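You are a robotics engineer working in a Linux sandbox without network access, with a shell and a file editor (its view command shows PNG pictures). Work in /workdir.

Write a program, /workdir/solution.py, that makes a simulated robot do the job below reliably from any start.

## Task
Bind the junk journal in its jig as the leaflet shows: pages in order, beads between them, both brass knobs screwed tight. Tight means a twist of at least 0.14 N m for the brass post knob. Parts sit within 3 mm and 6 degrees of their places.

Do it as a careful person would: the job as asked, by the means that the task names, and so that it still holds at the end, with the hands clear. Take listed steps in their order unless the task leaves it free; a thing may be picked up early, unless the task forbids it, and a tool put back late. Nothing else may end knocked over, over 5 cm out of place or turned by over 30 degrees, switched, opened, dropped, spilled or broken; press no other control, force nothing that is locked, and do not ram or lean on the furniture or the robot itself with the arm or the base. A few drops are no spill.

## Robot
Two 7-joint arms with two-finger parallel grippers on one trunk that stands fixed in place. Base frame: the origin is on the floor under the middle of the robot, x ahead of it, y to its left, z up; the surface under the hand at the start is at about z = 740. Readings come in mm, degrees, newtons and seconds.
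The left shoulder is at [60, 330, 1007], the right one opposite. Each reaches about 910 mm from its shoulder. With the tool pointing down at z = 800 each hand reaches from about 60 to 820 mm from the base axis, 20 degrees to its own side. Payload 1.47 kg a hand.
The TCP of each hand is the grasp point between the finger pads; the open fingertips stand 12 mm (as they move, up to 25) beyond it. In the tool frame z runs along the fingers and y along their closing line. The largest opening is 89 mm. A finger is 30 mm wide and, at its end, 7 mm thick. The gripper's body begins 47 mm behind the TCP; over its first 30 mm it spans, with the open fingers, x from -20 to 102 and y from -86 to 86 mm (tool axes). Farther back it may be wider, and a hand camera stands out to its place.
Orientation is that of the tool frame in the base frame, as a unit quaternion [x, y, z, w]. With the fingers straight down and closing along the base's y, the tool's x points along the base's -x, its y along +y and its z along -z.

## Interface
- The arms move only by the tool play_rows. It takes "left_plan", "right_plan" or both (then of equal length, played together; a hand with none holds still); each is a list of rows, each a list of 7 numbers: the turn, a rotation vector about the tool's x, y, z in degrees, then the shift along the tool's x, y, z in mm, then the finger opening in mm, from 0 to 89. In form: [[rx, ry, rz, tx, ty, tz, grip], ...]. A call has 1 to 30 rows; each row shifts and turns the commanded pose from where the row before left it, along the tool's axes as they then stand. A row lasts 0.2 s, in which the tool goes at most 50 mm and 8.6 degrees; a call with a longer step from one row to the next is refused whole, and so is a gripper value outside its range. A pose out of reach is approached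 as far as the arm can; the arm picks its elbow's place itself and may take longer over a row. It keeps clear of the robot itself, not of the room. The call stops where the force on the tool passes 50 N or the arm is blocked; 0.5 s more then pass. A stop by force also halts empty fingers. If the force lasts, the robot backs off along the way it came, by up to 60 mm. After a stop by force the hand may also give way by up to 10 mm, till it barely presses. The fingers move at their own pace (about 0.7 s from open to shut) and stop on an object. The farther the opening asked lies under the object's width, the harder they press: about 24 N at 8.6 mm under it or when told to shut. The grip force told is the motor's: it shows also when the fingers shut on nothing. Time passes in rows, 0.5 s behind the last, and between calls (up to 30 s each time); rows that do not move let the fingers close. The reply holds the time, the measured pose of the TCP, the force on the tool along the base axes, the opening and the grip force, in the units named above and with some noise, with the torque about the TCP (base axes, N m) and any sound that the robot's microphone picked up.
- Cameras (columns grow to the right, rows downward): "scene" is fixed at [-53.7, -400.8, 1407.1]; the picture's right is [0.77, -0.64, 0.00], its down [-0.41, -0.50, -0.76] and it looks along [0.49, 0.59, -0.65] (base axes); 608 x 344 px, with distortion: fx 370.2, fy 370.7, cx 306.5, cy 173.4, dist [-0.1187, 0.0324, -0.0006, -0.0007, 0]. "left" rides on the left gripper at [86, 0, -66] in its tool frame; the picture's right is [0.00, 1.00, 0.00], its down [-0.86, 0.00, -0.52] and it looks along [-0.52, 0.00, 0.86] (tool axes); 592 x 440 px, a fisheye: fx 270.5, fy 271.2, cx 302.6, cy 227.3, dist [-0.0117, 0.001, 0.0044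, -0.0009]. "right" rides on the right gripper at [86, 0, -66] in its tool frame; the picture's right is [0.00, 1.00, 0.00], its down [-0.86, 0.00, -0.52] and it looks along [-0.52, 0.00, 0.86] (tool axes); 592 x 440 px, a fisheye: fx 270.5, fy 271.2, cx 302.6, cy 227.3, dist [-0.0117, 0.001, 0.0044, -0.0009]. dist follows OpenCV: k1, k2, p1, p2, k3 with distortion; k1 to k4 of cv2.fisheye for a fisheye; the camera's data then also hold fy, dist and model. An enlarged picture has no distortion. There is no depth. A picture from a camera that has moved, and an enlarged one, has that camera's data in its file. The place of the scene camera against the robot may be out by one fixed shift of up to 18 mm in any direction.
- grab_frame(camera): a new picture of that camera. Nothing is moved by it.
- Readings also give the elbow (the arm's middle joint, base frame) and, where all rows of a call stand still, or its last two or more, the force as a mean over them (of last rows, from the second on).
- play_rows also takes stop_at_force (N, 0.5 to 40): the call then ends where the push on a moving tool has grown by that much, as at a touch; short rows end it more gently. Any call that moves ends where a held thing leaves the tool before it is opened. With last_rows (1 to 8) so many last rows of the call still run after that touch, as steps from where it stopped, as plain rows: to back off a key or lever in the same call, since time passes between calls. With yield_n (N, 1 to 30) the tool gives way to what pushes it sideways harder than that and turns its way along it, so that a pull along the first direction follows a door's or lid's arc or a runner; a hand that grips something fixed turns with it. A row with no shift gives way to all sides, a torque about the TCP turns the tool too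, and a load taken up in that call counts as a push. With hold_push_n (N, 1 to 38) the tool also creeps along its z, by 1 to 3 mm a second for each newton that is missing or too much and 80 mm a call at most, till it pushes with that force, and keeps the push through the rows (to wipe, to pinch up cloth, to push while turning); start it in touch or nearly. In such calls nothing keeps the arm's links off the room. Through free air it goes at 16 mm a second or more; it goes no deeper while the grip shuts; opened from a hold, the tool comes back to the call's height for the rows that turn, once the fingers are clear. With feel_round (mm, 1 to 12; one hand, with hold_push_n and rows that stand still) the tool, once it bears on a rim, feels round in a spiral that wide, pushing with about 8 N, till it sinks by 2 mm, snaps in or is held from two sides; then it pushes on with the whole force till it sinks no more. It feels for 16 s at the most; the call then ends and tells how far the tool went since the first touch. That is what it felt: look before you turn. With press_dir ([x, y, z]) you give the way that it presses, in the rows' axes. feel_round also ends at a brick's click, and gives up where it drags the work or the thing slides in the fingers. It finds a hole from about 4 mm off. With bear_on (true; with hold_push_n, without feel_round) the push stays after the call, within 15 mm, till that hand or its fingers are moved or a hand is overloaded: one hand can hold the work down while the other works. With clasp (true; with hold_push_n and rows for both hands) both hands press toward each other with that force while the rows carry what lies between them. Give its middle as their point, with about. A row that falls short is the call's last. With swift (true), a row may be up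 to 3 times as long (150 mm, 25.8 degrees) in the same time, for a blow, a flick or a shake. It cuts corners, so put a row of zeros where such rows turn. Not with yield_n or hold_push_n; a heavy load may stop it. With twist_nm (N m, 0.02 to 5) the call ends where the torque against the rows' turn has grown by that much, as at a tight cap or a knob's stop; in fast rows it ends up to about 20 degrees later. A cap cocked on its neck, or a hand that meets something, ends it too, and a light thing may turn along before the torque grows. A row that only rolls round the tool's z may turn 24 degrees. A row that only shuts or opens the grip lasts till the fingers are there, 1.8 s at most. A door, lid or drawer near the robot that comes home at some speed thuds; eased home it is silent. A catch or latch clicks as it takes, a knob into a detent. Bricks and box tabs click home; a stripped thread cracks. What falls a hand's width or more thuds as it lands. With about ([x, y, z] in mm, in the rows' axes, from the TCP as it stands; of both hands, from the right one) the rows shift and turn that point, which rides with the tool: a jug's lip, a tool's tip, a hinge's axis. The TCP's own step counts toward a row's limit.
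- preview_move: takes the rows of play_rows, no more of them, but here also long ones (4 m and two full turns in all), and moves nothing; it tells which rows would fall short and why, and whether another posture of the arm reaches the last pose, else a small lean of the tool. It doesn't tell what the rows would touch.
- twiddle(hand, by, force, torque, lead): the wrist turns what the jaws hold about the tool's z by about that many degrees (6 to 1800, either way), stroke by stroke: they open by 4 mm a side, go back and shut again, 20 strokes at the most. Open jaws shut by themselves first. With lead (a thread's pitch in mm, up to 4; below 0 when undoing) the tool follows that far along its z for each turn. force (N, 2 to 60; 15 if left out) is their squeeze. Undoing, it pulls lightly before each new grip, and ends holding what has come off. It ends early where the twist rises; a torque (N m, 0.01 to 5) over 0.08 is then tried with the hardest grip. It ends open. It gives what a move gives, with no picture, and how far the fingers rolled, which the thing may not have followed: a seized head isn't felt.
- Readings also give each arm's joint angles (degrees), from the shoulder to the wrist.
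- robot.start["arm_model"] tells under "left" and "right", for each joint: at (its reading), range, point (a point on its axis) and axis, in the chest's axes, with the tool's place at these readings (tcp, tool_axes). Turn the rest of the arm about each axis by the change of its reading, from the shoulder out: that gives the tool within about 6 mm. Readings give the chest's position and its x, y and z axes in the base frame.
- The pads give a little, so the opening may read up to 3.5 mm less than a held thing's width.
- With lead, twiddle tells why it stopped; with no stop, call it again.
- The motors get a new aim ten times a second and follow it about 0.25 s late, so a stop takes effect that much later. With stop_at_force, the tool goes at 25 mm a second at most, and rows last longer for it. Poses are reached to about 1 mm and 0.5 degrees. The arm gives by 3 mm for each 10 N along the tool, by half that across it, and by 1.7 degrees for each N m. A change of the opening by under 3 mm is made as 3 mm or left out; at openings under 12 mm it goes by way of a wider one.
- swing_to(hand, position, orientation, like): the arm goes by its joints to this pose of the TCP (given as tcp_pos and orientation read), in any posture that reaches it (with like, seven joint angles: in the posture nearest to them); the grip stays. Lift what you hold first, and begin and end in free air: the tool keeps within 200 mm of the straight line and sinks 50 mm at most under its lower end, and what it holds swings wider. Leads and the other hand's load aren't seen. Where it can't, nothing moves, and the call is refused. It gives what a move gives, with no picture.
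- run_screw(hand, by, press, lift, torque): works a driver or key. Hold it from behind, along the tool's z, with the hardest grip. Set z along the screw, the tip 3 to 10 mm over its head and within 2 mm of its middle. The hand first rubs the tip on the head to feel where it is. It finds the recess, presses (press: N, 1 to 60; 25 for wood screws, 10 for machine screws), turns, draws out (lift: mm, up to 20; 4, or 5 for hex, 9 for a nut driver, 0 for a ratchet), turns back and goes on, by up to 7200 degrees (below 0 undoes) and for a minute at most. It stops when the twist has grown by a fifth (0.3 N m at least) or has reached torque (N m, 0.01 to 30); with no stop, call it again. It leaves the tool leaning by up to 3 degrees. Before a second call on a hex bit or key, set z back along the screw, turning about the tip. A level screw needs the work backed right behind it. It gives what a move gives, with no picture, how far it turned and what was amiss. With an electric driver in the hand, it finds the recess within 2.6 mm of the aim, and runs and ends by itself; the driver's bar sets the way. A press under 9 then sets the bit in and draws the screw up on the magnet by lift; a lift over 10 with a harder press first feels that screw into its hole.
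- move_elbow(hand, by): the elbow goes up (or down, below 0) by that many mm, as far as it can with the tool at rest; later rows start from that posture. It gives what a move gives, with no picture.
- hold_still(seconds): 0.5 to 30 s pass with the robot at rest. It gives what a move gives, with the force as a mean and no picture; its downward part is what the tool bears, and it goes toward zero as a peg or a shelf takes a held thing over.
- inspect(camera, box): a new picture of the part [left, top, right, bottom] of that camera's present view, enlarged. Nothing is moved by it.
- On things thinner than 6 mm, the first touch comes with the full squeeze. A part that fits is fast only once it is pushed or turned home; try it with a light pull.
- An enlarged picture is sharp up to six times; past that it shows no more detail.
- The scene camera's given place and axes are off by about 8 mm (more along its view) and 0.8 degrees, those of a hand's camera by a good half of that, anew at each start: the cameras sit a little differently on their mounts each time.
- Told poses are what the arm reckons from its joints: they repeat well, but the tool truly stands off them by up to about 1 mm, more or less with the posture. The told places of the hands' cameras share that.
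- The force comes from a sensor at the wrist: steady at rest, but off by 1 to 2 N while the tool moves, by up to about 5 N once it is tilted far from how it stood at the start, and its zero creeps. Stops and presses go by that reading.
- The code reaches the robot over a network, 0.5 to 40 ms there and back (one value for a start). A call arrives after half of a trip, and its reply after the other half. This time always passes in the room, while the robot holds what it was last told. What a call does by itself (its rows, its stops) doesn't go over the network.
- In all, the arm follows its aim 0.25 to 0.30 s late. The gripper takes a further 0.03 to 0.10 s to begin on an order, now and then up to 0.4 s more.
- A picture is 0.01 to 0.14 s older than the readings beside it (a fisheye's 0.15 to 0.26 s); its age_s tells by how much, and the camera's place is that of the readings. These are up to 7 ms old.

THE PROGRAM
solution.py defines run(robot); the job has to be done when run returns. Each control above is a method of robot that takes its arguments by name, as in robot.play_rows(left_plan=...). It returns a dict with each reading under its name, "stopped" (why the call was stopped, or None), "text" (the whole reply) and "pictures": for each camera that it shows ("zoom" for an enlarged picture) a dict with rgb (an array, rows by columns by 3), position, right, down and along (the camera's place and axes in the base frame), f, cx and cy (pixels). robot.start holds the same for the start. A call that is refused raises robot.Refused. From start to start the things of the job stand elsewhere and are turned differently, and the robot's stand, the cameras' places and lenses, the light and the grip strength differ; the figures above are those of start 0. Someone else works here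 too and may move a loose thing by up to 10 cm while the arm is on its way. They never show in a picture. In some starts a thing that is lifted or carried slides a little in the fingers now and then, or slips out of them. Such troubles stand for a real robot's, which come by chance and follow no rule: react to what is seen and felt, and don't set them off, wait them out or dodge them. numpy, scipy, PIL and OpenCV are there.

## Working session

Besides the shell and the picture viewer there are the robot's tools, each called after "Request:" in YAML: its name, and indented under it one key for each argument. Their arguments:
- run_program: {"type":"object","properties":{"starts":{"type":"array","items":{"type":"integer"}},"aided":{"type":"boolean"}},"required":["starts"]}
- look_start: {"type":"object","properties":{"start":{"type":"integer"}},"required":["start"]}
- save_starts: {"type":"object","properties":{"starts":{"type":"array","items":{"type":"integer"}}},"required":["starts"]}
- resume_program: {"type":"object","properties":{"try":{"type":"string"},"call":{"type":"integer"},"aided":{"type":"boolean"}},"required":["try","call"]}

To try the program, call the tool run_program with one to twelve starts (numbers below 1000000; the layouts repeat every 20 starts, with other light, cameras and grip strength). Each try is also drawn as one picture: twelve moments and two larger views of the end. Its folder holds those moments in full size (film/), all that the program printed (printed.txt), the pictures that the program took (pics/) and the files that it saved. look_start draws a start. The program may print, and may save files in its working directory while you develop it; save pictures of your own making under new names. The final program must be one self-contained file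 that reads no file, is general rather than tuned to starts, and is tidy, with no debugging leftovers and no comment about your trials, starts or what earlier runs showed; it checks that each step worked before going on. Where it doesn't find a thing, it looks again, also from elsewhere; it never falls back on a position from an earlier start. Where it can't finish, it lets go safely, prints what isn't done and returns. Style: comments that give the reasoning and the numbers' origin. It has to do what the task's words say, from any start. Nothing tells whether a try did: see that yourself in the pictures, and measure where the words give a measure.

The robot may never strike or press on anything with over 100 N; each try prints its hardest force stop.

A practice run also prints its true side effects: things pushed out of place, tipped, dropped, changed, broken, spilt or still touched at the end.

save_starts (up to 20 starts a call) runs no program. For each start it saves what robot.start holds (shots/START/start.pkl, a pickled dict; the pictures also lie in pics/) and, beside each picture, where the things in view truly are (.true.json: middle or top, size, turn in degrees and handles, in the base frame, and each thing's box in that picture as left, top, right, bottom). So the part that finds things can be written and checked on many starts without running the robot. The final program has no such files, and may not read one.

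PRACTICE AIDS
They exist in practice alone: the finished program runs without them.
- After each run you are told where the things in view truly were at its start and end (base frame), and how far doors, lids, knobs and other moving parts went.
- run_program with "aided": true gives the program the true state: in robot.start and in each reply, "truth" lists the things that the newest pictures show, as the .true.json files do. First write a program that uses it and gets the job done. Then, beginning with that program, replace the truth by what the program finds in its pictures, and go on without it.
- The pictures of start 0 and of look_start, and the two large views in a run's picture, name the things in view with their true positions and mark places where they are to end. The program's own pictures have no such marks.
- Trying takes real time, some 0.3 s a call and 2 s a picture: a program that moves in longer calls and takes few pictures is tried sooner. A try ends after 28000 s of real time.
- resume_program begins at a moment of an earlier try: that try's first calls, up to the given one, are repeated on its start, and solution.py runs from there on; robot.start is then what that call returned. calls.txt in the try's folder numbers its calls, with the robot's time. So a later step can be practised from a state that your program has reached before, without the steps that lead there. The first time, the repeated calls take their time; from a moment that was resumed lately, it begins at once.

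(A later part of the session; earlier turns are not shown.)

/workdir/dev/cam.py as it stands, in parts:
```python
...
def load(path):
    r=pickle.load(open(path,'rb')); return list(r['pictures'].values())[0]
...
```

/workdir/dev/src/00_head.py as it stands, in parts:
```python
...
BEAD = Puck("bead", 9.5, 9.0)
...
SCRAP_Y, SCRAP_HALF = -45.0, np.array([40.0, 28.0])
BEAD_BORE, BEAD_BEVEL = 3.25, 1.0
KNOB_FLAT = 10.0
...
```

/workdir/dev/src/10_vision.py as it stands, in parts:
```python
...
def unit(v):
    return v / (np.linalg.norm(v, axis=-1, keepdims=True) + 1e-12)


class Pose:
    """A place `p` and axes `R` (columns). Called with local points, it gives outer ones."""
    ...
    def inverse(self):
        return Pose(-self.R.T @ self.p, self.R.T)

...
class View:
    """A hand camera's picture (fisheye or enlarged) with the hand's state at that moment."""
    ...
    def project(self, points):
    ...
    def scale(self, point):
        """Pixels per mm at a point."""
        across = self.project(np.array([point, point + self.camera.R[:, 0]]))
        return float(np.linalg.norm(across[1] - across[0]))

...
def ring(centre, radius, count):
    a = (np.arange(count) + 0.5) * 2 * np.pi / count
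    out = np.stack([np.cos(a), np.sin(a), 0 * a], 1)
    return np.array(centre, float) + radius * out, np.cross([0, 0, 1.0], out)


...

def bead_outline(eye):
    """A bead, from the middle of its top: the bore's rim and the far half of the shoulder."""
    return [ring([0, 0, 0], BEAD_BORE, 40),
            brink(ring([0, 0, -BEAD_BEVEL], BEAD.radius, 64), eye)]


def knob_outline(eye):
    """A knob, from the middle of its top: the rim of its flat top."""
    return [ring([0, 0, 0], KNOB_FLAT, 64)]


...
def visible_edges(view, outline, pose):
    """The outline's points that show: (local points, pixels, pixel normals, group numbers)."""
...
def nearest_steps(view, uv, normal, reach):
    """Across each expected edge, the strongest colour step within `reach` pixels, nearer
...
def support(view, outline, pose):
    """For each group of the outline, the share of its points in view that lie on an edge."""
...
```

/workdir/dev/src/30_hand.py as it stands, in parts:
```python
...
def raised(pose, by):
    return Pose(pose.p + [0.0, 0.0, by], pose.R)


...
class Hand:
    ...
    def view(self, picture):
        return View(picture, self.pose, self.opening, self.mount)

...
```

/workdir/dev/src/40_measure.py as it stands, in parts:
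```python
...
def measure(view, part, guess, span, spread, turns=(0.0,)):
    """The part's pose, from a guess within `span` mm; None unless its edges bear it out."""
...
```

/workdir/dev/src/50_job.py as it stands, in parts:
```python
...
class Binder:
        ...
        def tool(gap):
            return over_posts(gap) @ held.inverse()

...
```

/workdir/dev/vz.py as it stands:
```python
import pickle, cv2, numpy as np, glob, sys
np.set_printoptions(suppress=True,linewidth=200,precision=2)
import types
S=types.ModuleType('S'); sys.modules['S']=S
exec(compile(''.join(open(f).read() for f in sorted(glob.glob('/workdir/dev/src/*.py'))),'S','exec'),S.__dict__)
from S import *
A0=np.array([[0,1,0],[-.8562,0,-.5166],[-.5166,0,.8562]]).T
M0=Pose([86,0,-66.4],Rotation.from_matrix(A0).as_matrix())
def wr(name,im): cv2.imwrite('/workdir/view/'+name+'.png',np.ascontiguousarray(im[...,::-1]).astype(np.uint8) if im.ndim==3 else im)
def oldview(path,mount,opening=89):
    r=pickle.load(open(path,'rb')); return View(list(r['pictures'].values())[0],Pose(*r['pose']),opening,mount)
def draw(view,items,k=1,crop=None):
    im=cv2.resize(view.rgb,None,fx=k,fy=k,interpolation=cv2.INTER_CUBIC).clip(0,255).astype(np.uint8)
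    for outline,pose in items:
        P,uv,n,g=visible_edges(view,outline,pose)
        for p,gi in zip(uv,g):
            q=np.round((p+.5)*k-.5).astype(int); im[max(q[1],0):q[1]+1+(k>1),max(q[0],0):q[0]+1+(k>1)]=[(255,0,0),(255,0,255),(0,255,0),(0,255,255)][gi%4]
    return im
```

```bash
cd /workdir; python3 - <<'EOF'
import pickle, numpy as np
np.set_printoptions(suppress=True,precision=2,linewidth=200,sign=' ',floatmode='fixed')
L=pickle.load(open('runs/012_start0/id.pkl','rb'))
cmd=None; last=None
for tag,w,p0,p,R,F,q,t in L:
    if last is None or np.linalg.norm(p0-last)>3: cmd=np.array([450,270,900.]); print('--- start err',p0-cmd); base=p0-cmd
    cmd=cmd+w; last=p
    print(tag,'ord',w,'got',p-p0,'err',p-cmd,'F',F)
EOF
```

```text
--- start err [-0.80  0.20 -0.20]
lat ord [ 0.21  0.49  0.00] got [ 0.10 -0.20  0.20] err [-0.91 -0.49  0.00] F [-0.2, 0.2, 0.0]
lat ord [ 0.20 -0.78  0.00] got [ 0.70 -0.90  0.40] err [-0.41 -0.61  0.40] F [0.2, 0.1, 0.3]
lat ord [ 0.54  0.27  0.00] got [ 0.70  1.10 -0.40] err [-0.25  0.22  0.00] F [-0.1, 0.0, 0.5]
lat ord [-0.32  0.35  0.00] got [ 0.00  0.00  0.00] err [ 0.07 -0.13  0.00] F [-0.2, -0.1, 0.2]
lat ord [ 0.22  0.18  0.00] got [ 0.00 -0.10  0.00] err [-0.15 -0.40  0.00] F [-0.3, -0.1, 0.1]
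lat ord [ 0.02  0.33  0.00] got [ 0.00  0.00  0.00] err [-0.16 -0.73  0.00] F [-0.2, -0.1, 0.4]
lat ord [-0.44 -0.10  0.00] got [-0.70  0.60  0.10] err [-0.42 -0.03  0.10] F [-0.2, -0.1, 0.1]
lat ord [-0.29  0.36  0.00] got [ 0.10  0.00  0.10] err [-0.03 -0.39  0.20] F [-0.1, 0.0, 0.1]
lat ord [ 0.02 -0.18  0.00] got [ 0.00  0.00  0.00] err [-0.06 -0.22  0.20] F [0.1, -0.1, 0.3]
lat ord [-0.47 -0.15  0.00] got [-0.70 -0.70 -0.10] err [-0.29 -0.76  0.10] F [0.1, 0.1, 0.3]
lat ord [ 0.00 -0.17  0.00] got [ 0.00  0.00  0.00] err [-0.29 -0.60  0.10] F [0.1, 0.3, 0.1]
lat ord [ 0.78  0.60  0.00] got [ 0.60  0.50  0.20] err [-0.47 -0.70  0.30] F [-0.1, 0.1, 0.5]
lat ord [-1.63 -1.13  0.00] got [-1.40 -1.60 -0.10] err [-0.24 -1.17  0.20] F [0.5, 0.1, 0.2]
lat ord [-0.10 -0.25  0.00] got [ 0.00  0.10  0.00] err [-0.14 -0.82  0.20] F [0.3, -0.1, 0.2]
lat ord [ 0.13  0.13  0.00] got [ 0.00  0.00  0.00] err [-0.26 -0.95  0.20] F [0.0, -0.2, 0.0]
lat ord [ 1.27 -0.67  0.00] got [ 0.90 -0.60 -0.10] err [-0.63 -0.88  0.10] F [0.1, 0.3, -0.2]
lat ord [-0.23  1.23  0.00] got [ 0.10  1.50  0.30] err [-0.31 -0.60  0.40] F [0.0, -0.3, 0.2]
lat ord [ 0.39  0.40  0.00] got [ 0.60  0.60  0.00] err [-0.10 -0.40  0.40] F [0.0, 0.2, 0.0]
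lat ord [-0.31 -0.99  0.00] got [ 0.00 -1.60 -0.20] err [ 0.21 -1.01  0.20] F [0.0, 0.0, 0.3]
lat ord [ 0.10  0.07  0.00] got [ 0.00  0.20  0.00] err [ 0.11 -0.88  0.20] F [-0.2, 0.2, 0.1]
lat ord [-0.74 -0.41  0.00] got [-1.30  0.10 -0.10] err [-0.45 -0.37  0.10] F [-0.1, -0.2, 0.3]
lat ord [-0.04 -0.57  0.00] got [ 0.70 -0.70  0.10] err [ 0.29 -0.50  0.20] F [0.2, 0.0, 0.2]
lat ord [-0.06  0.06  0.00] got [ 0.00  0.10 -0.10] err [ 0.35 -0.46  0.10] F [0.1, -0.1, 0.3]
lat ord [ 0.02 -0.30  0.00] got [ 0.00  0.00  0.10] err [ 0.33 -0.16  0.20] F [0.3, -0.2, 0.2]
lat ord [ 0.36  0.53  0.00] got [ 0.00  0.00  0.00] err [-0.03 -0.69  0.20] F [0.2, -0.2, -0.1]
lat ord [ 0.19 -0.49  0.00] got [ 0.00  0.00 -0.10] err [-0.22 -0.20  0.10] F [0.2, 0.0, 0.1]
lat ord [ 0.44 -0.30  0.00] got [ 0.80 -0.80  0.10] err [ 0.14 -0.70  0.20] F [-0.3, -0.1, 0.2]
lat ord [ 0.53 -0.64  0.00] got [-0.10  0.00 -0.10] err [-0.49 -0.06  0.10] F [-0.3, -0.1, 0.0]
lat ord [ 0.55 -0.01  0.00] got [ 1.00 -0.70  0.00] err [-0.03 -0.74  0.10] F [-0.4, 0.2, 0.0]
lat ord [-0.75 -0.19  0.00] got [-0.10  0.00 -0.10] err [ 0.61 -0.56  0.00] F [-0.3, 0.1, 0.1]
latz ord [ 0.03  0.14 -1.20] got [-0.80  0.70 -0.90] err [-0.21  0.01  0.30] F [-0.4, 0.5, 0.2]
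latz ord [-0.49 -0.55 -1.20] got [-0.60 -1.70 -1.20] err [-0.32 -1.14  0.30] F [0.1, 0.0, 0.1]
latz ord [ 0.10 -0.23 -1.20] got [ 0.30  0.20 -1.10] err [-0.12 -0.70  0.40] F [0.3, 0.2, 0.3]
latz ord [ 0.12  0.38 -1.20] got [-0.20  0.00 -0.90] err [-0.44 -1.08  0.70] F [0.1, 0.1, 0.2]
latz ord [-0.82  0.13 -1.20] got [-0.30  0.60 -1.30] err [ 0.09 -0.61  0.60] F [0.0, 0.0, 0.5]
latz ord [ 0.61 -0.15 -1.20] got [-0.20  0.10 -1.40] err [-0.73 -0.36  0.40] F [0.0, -0.1, 0.3]
latz ord [-0.41  0.38 -1.20] got [ 0.30  0.00 -0.90] err [-0.02 -0.74  0.70] F [-0.1, -0.3, 0.6]
latz ord [ 0.13  0.45 -1.20] got [-0.60  0.50 -2.30] err [-0.75 -0.69 -0.40] F [0.1, 0.0, -0.2]
latz ord [-0.17 -0.74 -1.20] got [ 0.80 -0.70 -0.90] err [ 0.22 -0.65 -0.10] F [0.1, 0.3, 0.2]
latz ord [-0.06 -0.22 -1.20] got [-0.50 -0.60 -1.20] err [-0.22 -1.02 -0.10] F [0.4, 0.1, 0.0]
latz ord [ 0.39  0.10 -1.20] got [ 0.40  0.80 -1.00] err [-0.21 -0.32  0.10] F [-0.3, 0.2, 0.4]
latz ord [-0.82 -0.60 -1.20] got [-0.50 -1.00 -1.20] err [ 0.11 -0.72  0.10] F [-0.3, 0.6, 0.4]
latz ord [ 0.44  0.34 -1.20] got [-0.10  0.10 -0.90] err [-0.43 -0.96  0.40] F [-0.3, 0.2, 0.7]
latz ord [-0.32 -0.00 -1.20] got [ 0.10  0.10 -0.90] err [-0.01 -0.86  0.70] F [-0.1, -0.3, 0.5]
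latz ord [ 0.22  0.23 -1.20] got [-0.30  0.00 -1.60] err [-0.54 -1.10  0.30] F [-0.1, -0.1, 0.4]
latz ord [ 0.44  0.13 -1.20] got [ 0.30  0.80 -2.20] err [-0.68 -0.42 -0.70] F [-0.1, 0.3, 0.5]
latz ord [-0.05 -0.13 -1.20] got [ 0.00 -0.10 -0.80] err [-0.63 -0.39 -0.30] F [-0.5, 0.2, 0.2]
latz ord [ 0.53 -1.13 -1.20] got [ 0.40 -1.40 -1.10] err [-0.76 -0.67 -0.20] F [0.2, 0.1, 0.6]
latz ord [-0.07  0.02 -1.20] got [-0.10  0.10 -1.20] err [-0.79 -0.59 -0.20] F [0.0, 0.5, 0.2]
latz ord [-0.71  0.17 -1.20] got [ 0.60  0.00 -0.90] err [ 0.53 -0.75  0.10] F [0.2, -0.1, 0.1]
latz ord [-0.33  0.43 -1.20] got [-1.00  0.50 -1.10] err [-0.15 -0.68  0.20] F [-0.4, -0.1, 0.0]
latz ord [-0.06  0.33 -1.20] got [-0.10  0.10 -0.80] err [-0.19 -0.92  0.60] F [-0.3, 0.1, 0.0]
latz ord [ 0.61  0.19 -1.20] got [-0.20  0.00 -1.30] err [-1.00 -1.11  0.50] F [0.1, 0.0, 0.1]
latz ord [-0.44 -0.76 -1.20] got [ 0.00  0.10 -1.00] err [-0.56 -0.25  0.70] F [0.5, 0.2, 0.4]
latz ord [ 0.88 -0.06 -1.20] got [ 1.20 -1.00 -1.60] err [-0.23 -1.20  0.30] F [0.3, -0.1, 0.9]
latz ord [-0.34  0.07 -1.20] got [-0.50  0.90 -1.30] err [-0.39 -0.37  0.20] F [0.6, 0.0, 0.4]
latz ord [-0.10  0.43 -1.20] got [ 0.00 -0.30 -1.00] err [-0.29 -1.09  0.40] F [0.4, 0.0, 0.2]
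latz ord [ 0.02  0.01 -1.20] got [ 0.00  0.00 -1.00] err [-0.31 -1.10  0.60] F [-0.1, 0.4, 0.5]
latz ord [-0.36  0.23 -1.20] got [-0.70  0.70 -2.20] err [-0.65 -0.64 -0.40] F [0.1, 0.1, 0.2]
latz ord [-0.52  0.33 -1.20] got [-0.10 -0.20 -1.00] err [-0.24 -1.17 -0.20] F [-0.1, -0.3, 0.3]
--- start err [-0.30  0.60  0.20]
latzF ord [ 0.76 -0.76 -1.20] got [ 0.60 -0.80 -1.20] err [-0.46  0.56  0.20] F [0.1, 0.0, 0.6]
latzF ord [-1.23  0.31 -1.20] got [-1.10  0.00 -0.80] err [-0.33  0.25  0.60] F [0.2, 0.2, 0.4]
latzF ord [ 1.27 -0.50 -1.20] got [ 1.50 -0.10 -1.50] err [-0.10  0.65  0.30] F [0.5, -0.3, 0.7]
latzF ord [-0.63  0.29 -1.20] got [-0.40 -0.80 -1.10] err [ 0.12 -0.44  0.40] F [0.2, 0.1, 0.7]
latzF ord [-0.42 -0.25 -1.20] got [-0.80  0.70 -1.00] err [-0.26  0.51  0.60] F [0.2, 0.1, 0.2]
latzF ord [-0.17  0.27 -1.20] got [-0.10  0.10 -1.00] err [-0.18  0.35  0.80] F [0.1, 0.1, 0.2]
latzF ord [-0.20  0.14 -1.20] got [-0.10  0.10 -1.10] err [-0.08  0.31  0.90] F [0.0, 0.2, 0.6]
latzF ord [-0.09 -0.42 -1.20] got [-0.10 -0.10 -2.00] err [-0.09  0.63  0.10] F [0.6, 0.5, 0.8]
latzF ord [-0.16 -0.48 -1.20] got [-0.70 -0.80 -1.30] err [-0.63  0.31  0.00] F [0.3, 0.1, 0.6]
latzF ord [ 0.00 -0.56 -1.20] got [ 0.80 -0.40 -1.20] err [ 0.16  0.47  0.00] F [0.3, 0.2, 0.3]
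latzF ord [-0.55  0.73 -1.20] got [-0.80  0.40 -0.70] err [-0.09  0.14  0.50] F [0.2, 0.1, 0.2]
latzF ord [-0.03 -0.03 -1.20] got [ 0.00  0.00 -1.40] err [-0.06  0.17  0.30] F [0.3, 0.1, 0.3]
latzF ord [ 0.26 -0.21 -1.20] got [-0.20  0.10 -1.00] err [-0.52  0.48  0.50] F [0.3, 0.1, -0.1]
latzF ord [-0.11  0.21 -1.20] got [ 0.10  0.20 -1.10] err [-0.30  0.46  0.60] F [0.6, 0.4, 0.2]
latzF ord [ 0.14 -0.58 -1.20] got [ 0.20 -0.30 -1.10] err [-0.25  0.74  0.70] F [0.4, 0.3, 0.2]
latzF ord [ 0.42 -0.30 -1.20] got [ 0.70 -0.60 -1.10] err [ 0.04  0.44  0.80] F [0.3, 0.0, -0.1]
latzF ord [-0.53 -0.45 -1.20] got [-0.80 -1.00 -1.10] err [-0.23 -0.11  0.90] F [0.3, 0.1, 0.4]
latzF ord [-0.20  0.81 -1.20] got [ 0.40  1.40 -2.20] err [ 0.36  0.48 -0.10] F [-0.1, 0.2, 0.4]
latzF ord [-0.59  0.08 -1.20] got [-0.80 -0.70 -0.90] err [ 0.15 -0.30  0.20] F [-0.3, -0.2, 0.6]
latzF ord [-1.07 -0.00 -1.20] got [-0.80  0.90 -0.90] err [ 0.42  0.60  0.50] F [-0.2, 0.9, 0.5]
latzF ord [ 0.45 -0.12 -1.20] got [-0.10 -0.10 -1.20] err [-0.13  0.61  0.50] F [0.0, 0.3, 0.6]
latzF ord [-0.31  0.12 -1.20] got [-0.10 -0.20 -1.30] err [ 0.08  0.30  0.40] F [-0.3, -0.1, 0.3]
latzF ord [ 0.35  0.33 -1.20] got [ 0.10  0.30 -0.90] err [-0.17  0.27  0.70] F [0.0, 0.4, 0.2]
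latzF ord [ 0.99  0.10 -1.20] got [ 1.50 -0.10 -1.10] err [ 0.35  0.06  0.80] F [0.5, 0.3, 0.1]
latzF ord [-0.30 -0.06 -1.20] got [-0.20  0.10 -2.10] err [ 0.44  0.23 -0.10] F [0.1, 0.0, 0.2]
latzF ord [-0.04  0.05 -1.20] got [-0.10 -0.10 -1.10] err [ 0.38  0.07  0.00] F [0.6, 0.4, 0.3]
latzF ord [-0.02  0.09 -1.20] got [-0.10  0.10 -1.00] err [ 0.29  0.08  0.20] F [0.3, 0.3, 0.2]
latzF ord [-0.84  0.41 -1.20] got [-0.70  0.90 -1.10] err [ 0.43  0.57  0.30] F [0.4, 0.2, -0.1]
latzF ord [-0.29 -0.59 -1.20] got [-0.70 -1.00 -1.00] err [ 0.02  0.16  0.50] F [0.4, 0.4, -0.2]
latzF ord [ 0.32  0.66 -1.20] got [ 0.50  0.80 -1.20] err [ 0.20  0.30  0.50] F [0.8, 0.1, 0.1]
--- start err [-0.50  0.20 -0.40]
zF ord [ 0.00  0.00 -1.20] got [ 0.00  0.20 -1.00] err [-0.50  0.40 -0.20] F [0.3, 0.6, 0.5]
zF ord [ 0.00  0.00 -1.20] got [-0.10  0.00 -1.00] err [-0.60  0.40  0.00] F [0.3, 0.5, 0.3]
zF ord [ 0.00  0.00 -1.20] got [ 0.20  0.20 -1.10] err [-0.40  0.60  0.10] F [0.3, 0.1, 0.5]
zF ord [ 0.00  0.00 -1.20] got [-0.10 -0.10 -1.00] err [-0.50  0.50  0.30] F [0.5, 0.4, 0.8]
zF ord [ 0.00  0.00 -1.20] got [ 0.10  0.00 -1.20] err [-0.40  0.50  0.30] F [0.0, 0.2, 0.3]
zF ord [ 0.00  0.00 -1.20] got [ 0.30 -0.30 -2.00] err [-0.10  0.20 -0.50] F [0.1, 0.4, 0.4]
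zF ord [ 0.00  0.00 -1.20] got [-0.30  0.10 -1.20] err [-0.40  0.30 -0.50] F [-0.1, 0.2, 1.0]
zF ord [ 0.00  0.00 -1.20] got [ 0.00  0.10 -1.30] err [-0.40  0.40 -0.60] F [-0.1, 0.0, 0.5]
zF ord [ 0.00  0.00 -1.20] got [-0.10  0.10 -1.10] err [-0.50  0.50 -0.50] F [0.0, 0.2, 0.8]
zF ord [ 0.00  0.00 -1.20] got [-0.30 -0.10 -0.80] err [-0.80  0.40 -0.10] F [0.4, 0.4, 1.0]
zF ord [ 0.00  0.00 -1.20] got [ 0.20  0.20 -1.20] err [-0.60  0.60 -0.10] F [0.2, 0.4, 0.6]
zF ord [ 0.00  0.00 -1.20] got [ 0.80 -0.70 -1.10] err [ 0.20 -0.10  0.00] F [0.1, 0.6, 0.9]
zF ord [ 0.00  0.00 -1.20] got [ 0.00  0.10 -1.20] err [ 0.20  0.00  0.00] F [0.2, 0.4, 0.6]
zF ord [ 0.00  0.00 -1.20] got [-0.10  0.10 -1.20] err [ 0.10  0.10  0.00] F [0.5, 0.5, 0.4]
zF ord [ 0.00  0.00 -1.20] got [-0.20 -0.20 -2.00] err [-0.10 -0.10 -0.80] F [0.2, 0.5, 0.1]
zF ord [ 0.00  0.00 -1.20] got [ 0.00  0.30 -0.80] err [-0.10  0.20 -0.40] F [0.5, 0.2, 0.2]
zF ord [ 0.00  0.00 -1.20] got [ 0.00  0.10 -1.30] err [-0.10  0.30 -0.50] F [0.4, 0.3, 0.3]
zF ord [ 0.00  0.00 -1.20] got [-0.10 -0.20 -1.10] err [-0.20  0.10 -0.40] F [0.4, -0.2, 0.2]
zF ord [ 0.00  0.00 -1.20] got [-0.10 -0.20 -1.00] err [-0.30 -0.10 -0.20] F [0.1, 0.3, 0.6]
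zF ord [ 0.00  0.00 -1.20] got [ 0.10  0.20 -1.10] err [-0.20  0.10 -0.10] F [0.1, 0.4, 0.5]
--- start err [-0.10 -0.60 -0.30]
6x1 ord [ 0.00  0.00 -6.00] got [ 0.00  0.20 -5.80] err [-0.10 -0.40 -0.10] F [0.6, 0.2, 0.6]
6x1 ord [ 0.00  0.00 -6.00] got [-0.20  0.10 -5.60] err [-0.30 -0.30  0.30] F [0.0, -0.1, 0.9]
6x1 ord [ 0.00  0.00 -6.00] got [ 0.20  0.20 -6.50] err [-0.10 -0.10 -0.20] F [0.2, 0.3, 0.4]
6x1 ord [ 0.00  0.00 -6.00] got [-0.10  0.00 -6.10] err [-0.20 -0.10 -0.30] F [0.2, 0.1, 0.6]
6x1 ord [ 0.00  0.00 -6.00] got [ 0.40  0.40 -5.60] err [ 0.20  0.30  0.10] F [0.0, 0.1, 0.4]
6x1 ord [ 0.00  0.00 -6.00] got [-0.40 -0.50 -6.00] err [-0.20 -0.20  0.10] F [0.2, -0.2, 0.7]
6x1 ord [ 0.00  0.00 -6.00] got [ 0.30  0.10 -6.30] err [ 0.10 -0.10 -0.20] F [0.3, 0.0, 0.6]
6x1 ord [ 0.00  0.00 -6.00] got [-0.20  0.00 -5.60] err [-0.10 -0.10  0.20] F [0.5, -0.1, 0.8]
--- start err [ 0.00 -0.10 -0.40]
6x1 ord [ 0.00  0.00 -6.00] got [ 0.40  0.10 -5.90] err [ 0.40  0.00 -0.30] F [0.0, -0.2, 0.7]
6x1 ord [ 0.00  0.00 -6.00] got [ 0.00 -0.30 -6.00] err [ 0.40 -0.30 -0.30] F [0.7, -0.3, 0.2]
6x1 ord [ 0.00  0.00 -6.00] got [-0.70  0.70 -5.60] err [-0.30  0.40  0.10] F [0.2, -0.4, 0.6]
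6x1 ord [ 0.00  0.00 -6.00] got [ 0.60 -0.50 -6.70] err [ 0.30 -0.10 -0.60] F [0.3, 0.1, 0.4]
6x1 ord [ 0.00  0.00 -6.00] got [-0.60  0.40 -5.60] err [-0.30  0.30 -0.20] F [0.4, 0.3, 0.3]
6x1 ord [ 0.00  0.00 -6.00] got [ 0.30 -0.40 -6.30] err [ 0.00 -0.10 -0.50] F [0.2, 0.1, 0.4]
6x1 ord [ 0.00  0.00 -6.00] got [-0.20 -0.30 -5.60] err [-0.20 -0.40 -0.10] F [0.2, 0.0, 0.9]
6x1 ord [ 0.00  0.00 -6.00] got [-0.10  0.00 -6.00] err [-0.30 -0.40 -0.10] F [0.8, 0.3, 0.8]
--- start err [ 0.60  0.40 -0.30]
6x1 ord [ 0.00  0.00 -6.00] got [ 0.00 -0.30 -6.30] err [ 0.60  0.10 -0.60] F [0.4, -0.4, 0.9]
6x1 ord [ 0.00  0.00 -6.00] got [-0.40  0.50 -6.20] err [ 0.20  0.60 -0.80] F [0.1, 0.3, 0.1]
6x1 ord [ 0.00  0.00 -6.00] got [ 0.50  0.00 -5.20] err [ 0.70  0.60  0.00] F [0.2, -0.2, 0.5]
6x1 ord [ 0.00  0.00 -6.00] got [-0.40 -0.30 -6.40] err [ 0.30  0.30 -0.40] F [0.2, 0.1, 0.3]
6x1 ord [ 0.00  0.00 -6.00] got [-0.40  0.10 -5.70] err [-0.10  0.40 -0.10] F [0.1, 0.4, 0.3]
6x1 ord [ 0.00  0.00 -6.00] got [ 0.60 -0.10 -5.90] err [ 0.50  0.30  0.00] F [0.5, 0.2, 0.6]
6x1 ord [ 0.00  0.00 -6.00] got [-0.10  0.40 -6.50] err [ 0.40  0.70 -0.50] F [0.2, 0.3, 0.7]
6x1 ord [ 0.00  0.00 -6.00] got [ 0.30 -0.10 -5.50] err [ 0.70  0.60  0.00] F [0.4, -0.1, 0.9]
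--- start err [-0.70 -0.20 -0.20]
3x4 ord [  0.00   0.00 -12.00] got [  0.20   0.20 -12.00] err [-0.50  0.00 -0.20] F [0.5, 0.2, 0.7]
3x4 ord [  0.00   0.00 -12.00] got [  0.10   0.00 -12.10] err [-0.40  0.00 -0.30] F [0.3, 0.4, 0.9]
3x4 ord [  0.00   0.00 -12.00] got [  0.00  -0.10 -11.90] err [-0.40 -0.10 -0.20] F [-0.1, -0.1, 0.9]
3x4 ord [  0.00   0.00 -12.00] got [ -0.10  -0.40 -12.10] err [-0.50 -0.50 -0.30] F [-0.3, 0.1, 0.1]
3x4 ord [  0.00   0.00 -12.00] got [  0.10   0.10 -12.30] err [-0.40 -0.40 -0.60] F [0.3, -0.1, 0.6]
3x4 ord [  0.00   0.00 -12.00] got [ -0.50   0.20 -11.80] err [-0.90 -0.20 -0.40] F [0.1, 0.3, 0.8]
--- start err [ 0.30 -0.30  0.10]
3x4 ord [  0.00   0.00 -12.00] got [ -0.30   0.40 -11.90] err [ 0.00  0.10  0.20] F [0.3, -0.5, 0.5]
3x4 ord [  0.00   0.00 -12.00] got [  0.30   0.10 -12.30] err [ 0.30  0.20 -0.10] F [0.2, 0.3, 0.7]
3x4 ord [  0.00   0.00 -12.00] got [  0.40  -0.30 -11.50] err [ 0.70 -0.10  0.40] F [-0.2, 0.1, 0.4]
3x4 ord [  0.00   0.00 -12.00] got [ -0.80  -0.10 -12.50] err [-0.10 -0.20 -0.10] F [0.0, 0.2, 0.4]
3x4 ord [  0.00   0.00 -12.00] got [  1.10   0.00 -11.60] err [ 1.00 -0.20  0.30] F [0.4, 0.2, 0.2]
3x4 ord [  0.00   0.00 -12.00] got [ -0.40  -0.40 -12.60] err [ 0.60 -0.60 -0.30] F [0.4, -0.2, 0.6]
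--- start err [-0.30  0.00  0.60]
3x4 ord [  0.00   0.00 -12.00] got [ -0.10   0.20 -12.40] err [-0.40  0.20  0.20] F [0.3, -0.5, 0.7]
3x4 ord [  0.00   0.00 -12.00] got [ -0.20   0.30 -11.60] err [-0.60  0.50  0.60] F [0.0, 0.0, 0.7]
3x4 ord [  0.00   0.00 -12.00] got [  0.70  -0.20 -11.90] err [ 0.10  0.30  0.70] F [0.1, -0.1, -0.1]
3x4 ord [  0.00   0.00 -12.00] got [ -0.10   0.50 -12.60] err [ 0.00  0.80  0.10] F [-0.3, 0.2, 0.6]
3x4 ord [  0.00   0.00 -12.00] got [ -0.50  -0.20 -12.20] err [-0.50  0.60 -0.10] F [0.0, -0.5, 0.5]
3x4 ord [  0.00   0.00 -12.00] got [  0.40   0.20 -11.70] err [-0.10  0.80  0.20] F [-0.1, 0.4, 0.5]
--- start err [-0.50  0.00  0.50]
zero ord [ 0  0  0] got [ 0.00  0.00  0.00] err [-0.50  0.00  0.50] F [0.0, 0.1, 0.8]
zero ord [ 0  0  0] got [ 0.00  0.00  0.00] err [-0.50  0.00  0.50] F [-0.1, -0.3, 1.0]
zero ord [ 0  0  0] got [ 0.00  0.00  0.00] err [-0.50  0.00  0.50] F [0.0, 0.1, 0.7]
zero ord [ 0  0  0] got [ 0.00  0.00  0.00] err [-0.50  0.00  0.50] F [0.0, 0.0, 0.9]
zero ord [ 0  0  0] got [ 0.00  0.00  0.00] err [-0.50  0.00  0.50] F [0.1, -0.1, 0.8]
zero ord [ 0  0  0] got [ 0.00  0.00  0.00] err [-0.50  0.00  0.50] F [-0.1, 0.1, 0.8]
zero ord [ 0  0  0] got [ 0.00  0.00  0.00] err [-0.50  0.00  0.50] F [0.0, -0.3, 1.0]
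zero ord [ 0  0  0] got [ 0.00  0.00  0.00] err [-0.50  0.00  0.50] F [0.1, 0.0, 0.6]
zero ord [ 0  0  0] got [ 0.00  0.00  0.00] err [-0.50  0.00  0.50] F [0.2, -0.4, 1.0]
zero ord [ 0  0  0] got [ 0.00  0.00  0.00] err [-0.50  0.00  0.50] F [-0.1, 0.1, 1.0]
zero ord [ 0  0  0] got [ 0.00  0.00  0.00] err [-0.50  0.00  0.50] F [0.2, 0.1, 1.1]
zero ord [ 0  0  0] got [ 0.00  0.00  0.00] err [-0.50  0.00  0.50] F [0.2, 0.0, 0.8]
zero ord [ 0  0  0] got [ 0.00  0.00  0.00] err [-0.50  0.00  0.50] F [0.0, -0.1, 1.0]
zero ord [ 0  0  0] got [ 0.00  0.00  0.00] err [-0.50  0.00  0.50] F [0.1, -0.3, 1.0]
zero ord [ 0  0  0] got [ 0.00  0.00  0.00] err [-0.50  0.00  0.50] F [0.1, -0.2, 1.0]
zero ord [ 0  0  0] got [ 0.00  0.00  0.00] err [-0.50  0.00  0.50] F [-0.2, 0.0, 0.9]
zero ord [ 0  0  0] got [ 0.00  0.00  0.00] err [-0.50  0.00  0.50] F [0.0, -0.2, 0.9]
zero ord [ 0  0  0] got [ 0.00  0.00  0.00] err [-0.50  0.00  0.50] F [-0.1, 0.1, 1.1]
zero ord [ 0  0  0] got [ 0.00  0.00  0.00] err [-0.50  0.00  0.50] F [-0.2, 0.1, 0.8]
zero ord [ 0  0  0] got [ 0.00  0.00  0.00] err [-0.50  0.00  0.50] F [-0.2, 0.0, 0.8]
```

```bash
cd /workdir/dev; cat >> vz.py <<'EOF'
def runviews(run):
    """{call number: View} of a run folder."""
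    import os
    if not os.path.isdir(run): run=glob.glob('/workdir/runs/%03d_*'%int(run))[0]
    vs=sorted(glob.glob(run+'/v[0-9]*.pkl'),key=lambda s:int(s.split('/v')[-1][:-4]))
    ps=sorted([p for p in glob.glob(run+'/pics/*.png') if not os.path.basename(p).startswith('000')],key=lambda s:int(os.path.basename(s).split('_')[0]))
    out={}
    for v,p in zip(vs,ps[len(ps)-len(vs):] if len(ps)>=len(vs) else ps):
        d=pickle.load(open(v,'rb')); pic=dict(d['lens']); pic['rgb']=d['rgb'] if 'rgb' in d else cv2.imread(p)[...,::-1]
        out[int(v.split('/v')[-1][:-4])]=View(pic,Pose(*d['tool']),d['opening'],Pose(*d['mount']))
    return out
def sheet(ims,cols):
    h=max(i.shape[0] for i in ims); w=max(i.shape[1] for i in ims)
    ims=[np.pad(i.astype(np.uint8),((0,h-i.shape[0]),(0,w-i.shape[1]),(0,0))) for i in ims]
    while len(ims)%cols: ims.append(ims[0]*0)
    return np.vstack([np.hstack(ims[i:i+cols]) for i in range(0,len(ims),cols)])
EOF
python3 - <<'EOF'
from vz import *
V=runviews('11'); print(V.keys())
ims=[]
for n,p in ((25,[272.03,61.35,753.94]),(45,[274.65,22.58,753.5]),(85,[323.91,61.14,753.72])):
    ims.append(draw(V[n],[(bead_outline,Pose(p))]))
for n in (30,50,90): ims.append(V[n].rgb)
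wr('a',sheet(ims,3))
EOF
```

```text
dict_keys([2, 4, 6, 8, 10, 12, 14, 19, 21, 23, 25, 30, 43, 45, 50, 63, 65, 70, 83, 85, 90])
```

View /workdir/view/a.png

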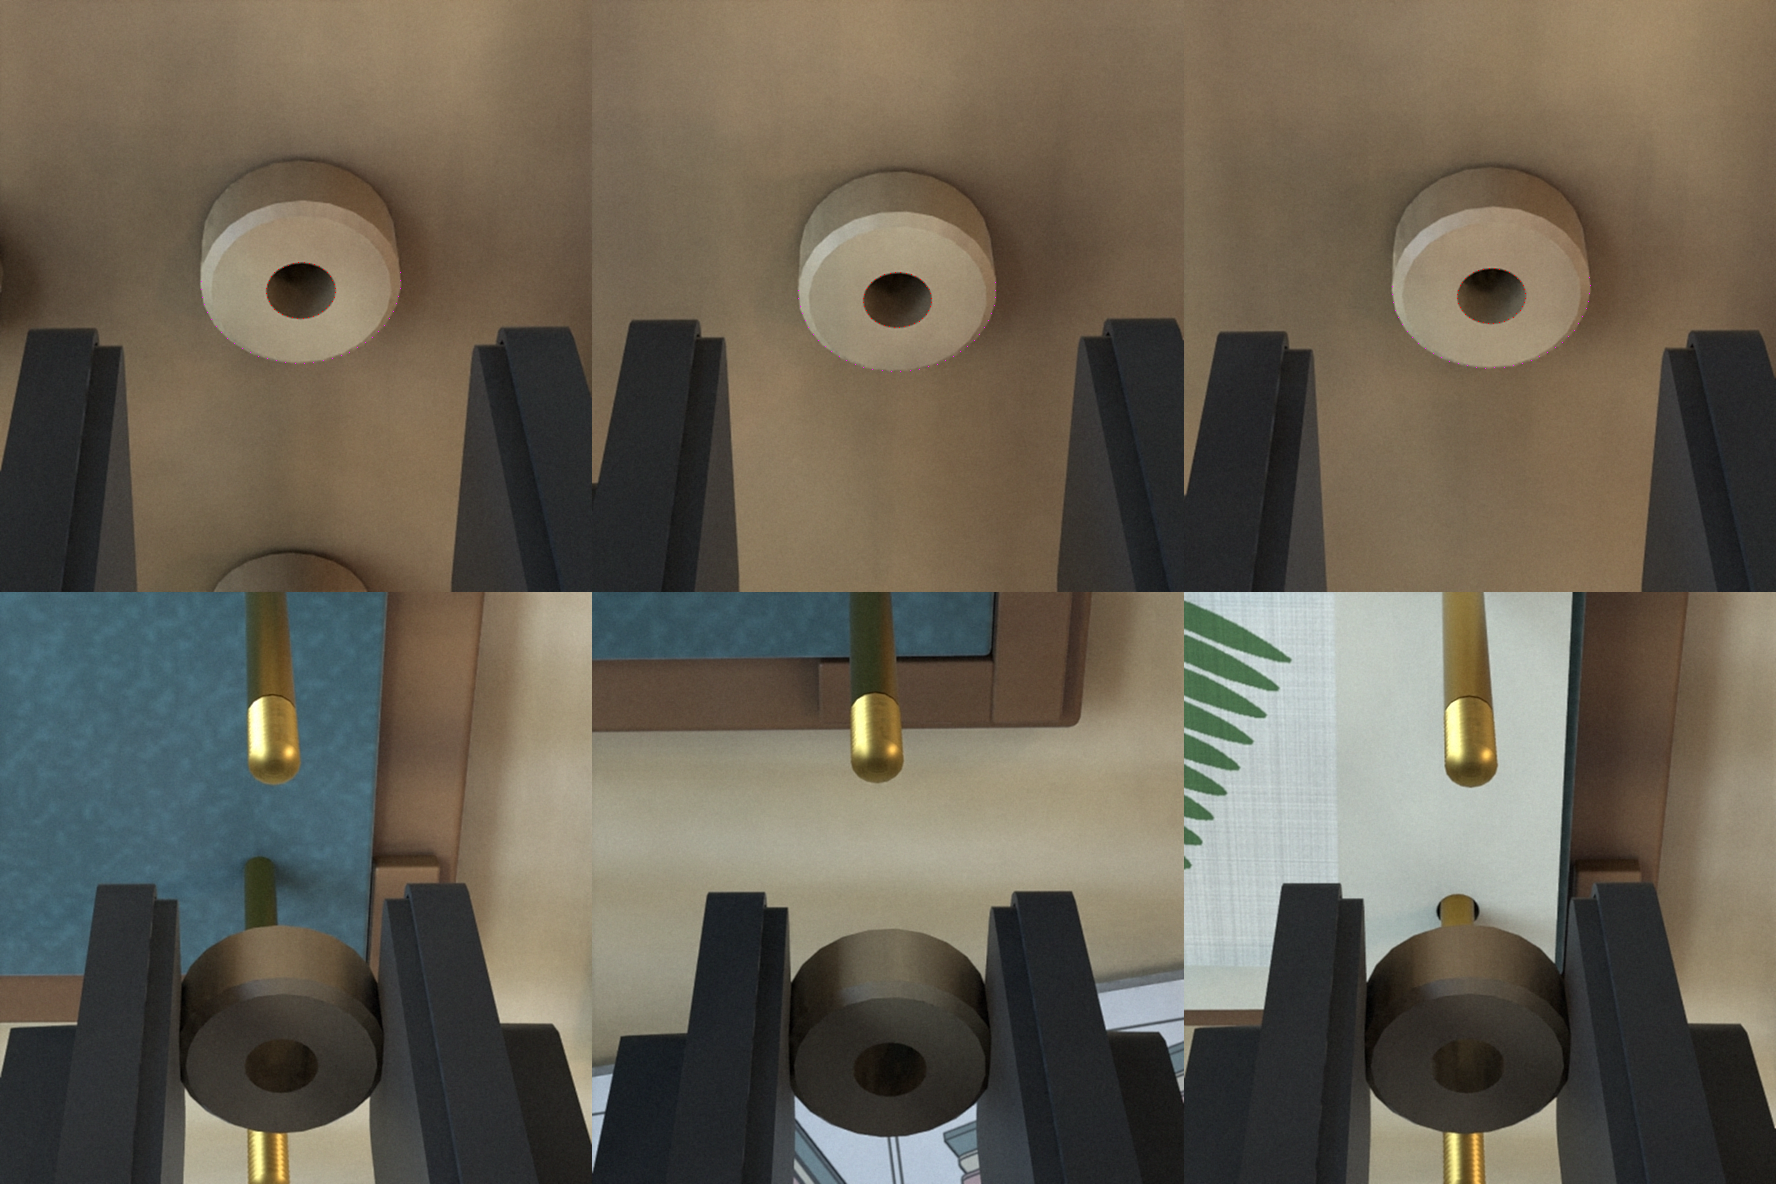

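```bash
cd /workdir/dev; python3 - <<'EOF'
from vz import *
V=runviews('11')
def radial(view,c,z,r0,sel,reach=0.5):
    # measure radius of a ring at height z
    ol=lambda eye:[tuple(a[sel(ring([0,0,0],r0,96),eye)] for a in ring([0,0,0],r0,96))]
    pose=Pose([*c,z]); P,uv,n,g=visible_edges(view,ol,pose)
    off,st=nearest_steps(view,uv,n,reach*view.scale(pose.p))
    found=uv+off[:,None]*n
    w=st**2/(st**2+4)
    def res(x):
        Q=P*(x[2]/r0)+[x[0],x[1],z]
        return w*((view.project(Q)-found)*n).sum(1)
    s=least_squares(res,[*c,r0],loss='soft_l1',f_scale=.3)
    return s.x,np.median(st),np.std(s.fun)
allp=lambda e,eye:np.ones(len(e[0]),bool)
def far(e,eye): return (np.cross(e[1],[0,0,1.])*unit(eye-e[0])).sum(1)<0.03
def near(e,eye): return (np.cross(e[1],[0,0,1.])*unit(eye-e[0])).sum(1)>0.03
for n,p in ((25,[272.03,61.35,753.94]),(45,[274.65,22.58,753.5]),(85,[323.91,61.14,753.72])):
    v=V[n]; d=np.array(p)-v.camera.p; q=v.camera.p+d*(754.8-v.camera.p[2])/d[2]
    print(n,q, v.scale(q), unit(d))
    print(' bore',radial(v,q[:2],754.8,3.22,allp))
    print(' face near',radial(v,q[:2],754.8,8.6,near))
    print(' face far',radial(v,q[:2],754.8,8.6,far))
    for dz in (.6,.8,1.0):
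        print(' shoulder near',dz,radial(v,q[:2],754.8-dz,9.45,near))
    for dz in (8,8.2,9):
        print(' foot near',dz,radial(v,q[:2],754.8-dz,9.45,near,.8))
v=V[25]; wr('a',cv2.resize(v.rgb[140:380,180:420],None,fx=4,fy=4,interpolation=cv2.INTER_CUBIC).clip(0,255))
EOF
```

```text
25 [271.4   61.32 754.8 ] 10.63194849302181 [ 0.59  0.03 -0.81]
 bore (array([271.43,  61.33,   3.24]), np.float32(54.043076), np.float64(0.0892853411856204))
 face near (array([271.42,  61.33,   8.43]), np.float32(8.886379), np.float64(0.25375062197820053))
 face far (array([271.33,  61.09,   8.66]), np.float32(20.518858), np.float64(1.6315051644118712))
 shoulder near 0.6 (array([271.18,  61.31,   9.46]), np.float32(28.41558), np.float64(0.5195732938514562))
 shoulder near 0.8 (array([271.33,  61.32,   9.48]), np.float32(28.518408), np.float64(0.5518323906127117))
 shoulder near 1.0 (array([271.47,  61.33,   9.49]), np.float32(27.943699), np.float64(0.48142602025759257))
 foot near 8 (array([271.46,  61.32,   9.46]), np.float32(11.775906), np.float64(0.26484401582272904))
 foot near 8.2 (array([271.58,  61.32,   9.47]), np.float32(11.791088), np.float64(0.6501622587132246))
 foot near 9 (array([271.29,  61.36,   9.18]), np.float32(10.789573), np.float64(1.4545880372761315))
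45 [273.69  22.53 754.8 ] 10.543734611295235 [ 0.6   0.03 -0.8 ]
 bore (array([273.71,  22.54,   3.23]), np.float32(51.246063), np.float64(0.08908831920253085))
 face near (array([273.68,  22.54,   8.39]), np.float32(10.555001), np.float64(0.47414162899733425))
 face far (array([273.61,  22.34,   8.61]), np.float32(15.892337), np.float64(1.7010534089213387))
 shoulder near 0.6 (array([273.47,  22.54,   9.43]), np.float32(32.017395), np.float64(0.3415098762955803))
 shoulder near 0.8 (array([273.63,  22.54,   9.46]), np.float32(31.012348), np.float64(0.3764344412677276))
 shoulder near 1.0 (array([273.77,  22.55,   9.47]), np.float32(31.126364), np.float64(0.4040952237973812))
 foot near 8 (array([273.72,  22.53,   9.41]), np.float32(18.308943), np.float64(0.20870767273218))
 foot near 8.2 (array([273.86,  22.54,   9.43]), np.float32(18.173286), np.float64(0.21727913036473176))
 foot near 9 (array([274.35,  22.56,   9.44]), np.float32(16.982765), np.float64(1.543443613255912))
85 [323.13  61.1  754.8 ] 10.55187493301014 [ 0.59  0.03 -0.81]
 bore (array([323.15,  61.11,   3.24]), np.float32(42.79478), np.float64(0.10130967420266619))
 face near (array([323.15,  61.11,   8.42]), np.float32(6.9358864), np.float64(0.3237781409831364))
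 face far (array([323.11,  60.9 ,   8.61]), np.float32(21.459925), np.float64(1.6392160787176244))
 shoulder near 0.6 (array([322.89,  61.09,   9.42]), np.float32(28.459513), np.float64(0.5039948710973243))
 shoulder near 0.8 (array([323.04,  61.1 ,   9.45]), np.float32(28.713675), np.float64(0.5312340823415727))
 shoulder near 1.0 (array([323.2 ,  61.11,   9.48]), np.float32(28.621902), np.float64(0.6030887931835274))
 foot near 8 (array([323.17,  61.11,   9.44]), np.float32(15.996959), np.float64(0.2130556109015353))
 foot near 8.2 (array([323.3 ,  61.11,   9.44]), np.float32(15.776944), np.float64(0.22184121791628533))
 foot near 9 (array([323.72,  61.14,   9.43]), np.float32(15.568481), np.float64(1.7149821896012314))
```

View /workdir/view/a.png

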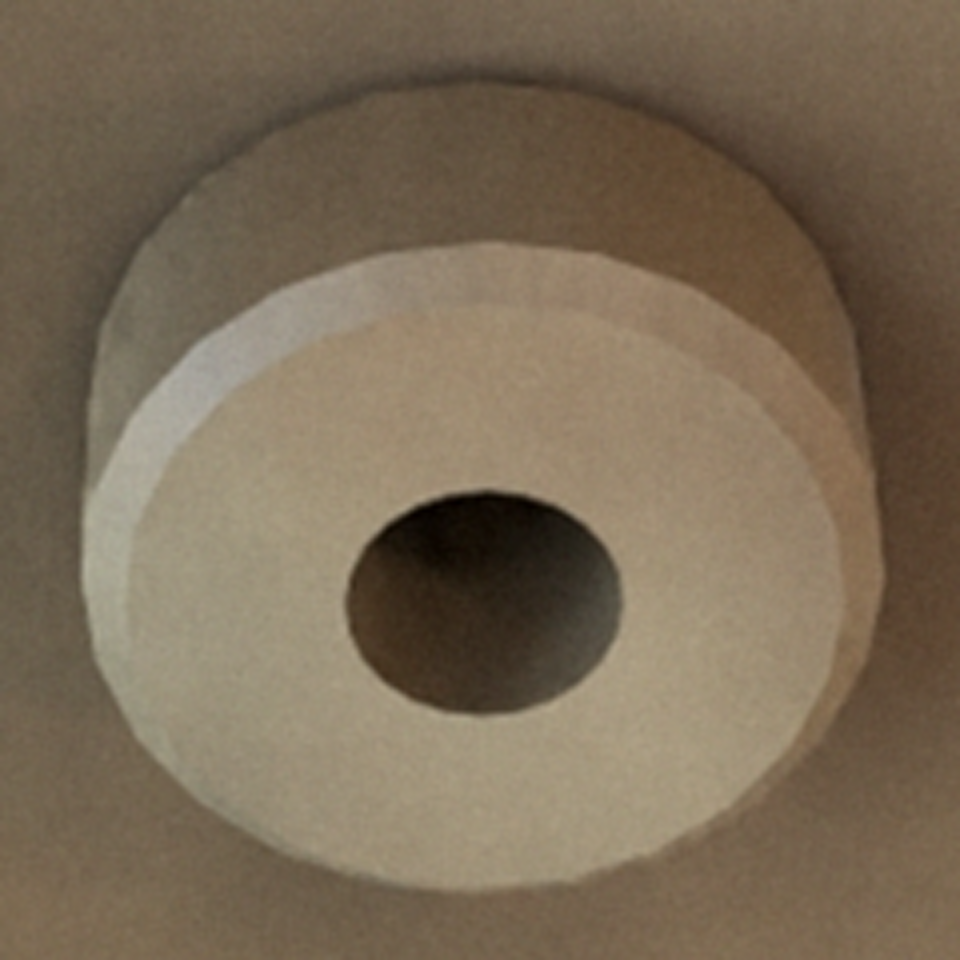

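```bash
cd /workdir/dev; python3 - <<'EOF'
import re
p='src/10_vision.py'; s=open(p).read()
old=s[s.index('def bead_outline'):s.index('def knob_outline')]
new='''def facing(edge, eye, least):
    """The part of a counterclockwise ring that turns toward the eye by more than `least`."""
    points, along = edge
    near = (np.cross(along, [0, 0, 1.0])[:, :2] * unit((eye - points)[:, :2])).sum(1) > least
    return points[near], along[near]


def bead_outline(eye):
    """A bead, from the middle of its top: the bore's rim, the two rims of the upper bevel and
    the wall's foot. On the far side the bevel's rims run together, so they are left out."""
    return [ring([0, 0, 0], BEAD_BORE, 40),
            facing(ring([0, 0, -BEAD_BEVEL], BEAD_WALL, 64), eye, -0.5),
            facing(ring([0, 0, 0], BEAD_WALL - BEAD_BEVEL, 40), eye, -0.5),
            facing(ring([0, 0, BEAD_BEVEL - BEAD.height], BEAD_WALL, 48), eye, 0.2)]


'''
s=s.replace(old,new); open(p,'w').write(s)
p='src/00_head.py'; s=open(p).read()
s=s.replace("BEAD_BORE, BEAD_BEVEL = 3.25, 1.0","BEAD_BORE, BEAD_WALL, BEAD_BEVEL = 3.235, 9.45, 1.02     # mean radii: the bead is faceted")
open(p,'w').write(s)
EOF
python3 - <<'EOF'
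from vz import *
V=runviews('11')
for n,p in ((25,[271.8,60.9,755]),(45,[272.8,21.8,755]),(85,[322.8,60,755])):
    r=measure(V[n],BEAD,Pose(p),7,(3,3,2,0,0,0)); print(n,r.p,support(V[n],bead_outline,r))
ims=[]
for n in (30,50,90):
    v=V[n]; g=Pose(v.tool([0,0,17]))
    for dz in (0,2,-2):
        r=measure(v,BEAD,raised(g,dz),4,(3,3,2,0,3,0)); print(n,dz,r and (v.tool.inverse()@r).p, r and r.tilt,r and support(v,bead_outline,r))
EOF
grep -n "left_tcp\|2[5-8] " /workdir/runs/011_start0/calls.txt | head -3
```

```text
25 [271.41  61.32 754.83] [1.   0.98 0.96 1.  ]
45 [273.94  22.55 754.5 ] [1. 1. 1. 1.]
85 [323.27  61.11 754.64] [1.   1.   0.88 1.  ]
30 0 [ 0.83 -0.06 16.4 ] 0.14635246375960614 [1.   0.96 0.92 1.  ]
30 2 [ 0.85 -0.06 16.38] 0.16673734135992976 [1.   0.96 0.92 1.  ]
30 -2 [ 0.8  -0.06 16.44] 0.16568783106683865 [1.   0.92 0.92 1.  ]
50 0 [ 1.42 -0.06 16.38] 0.44868746509513363 [1.   0.7  0.85 1.  ]
50 2 [ 1.45 -0.06 16.34] 0.41332799417047805 [1.   0.7  0.81 1.  ]
50 -2 [ 1.38 -0.06 16.42] 0.4346933918607102 [1.   0.7  0.85 1.  ]
90 0 [ 0.7  -0.1  16.69] 0.02779173481462547 [0.97 0.88 0.92 0.94]
90 2 [ 0.72 -0.1  16.67] 0.03900704758193365 [0.97 0.88 0.92 0.94]
90 -2 [ 0.66 -0.09 16.73] 0.019921702790983625 [0.97 0.88 0.92 0.94]
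25:25 38.9 s inspect
26:26 40.0 s play_rows
27:27 42.0 s play_rows
```

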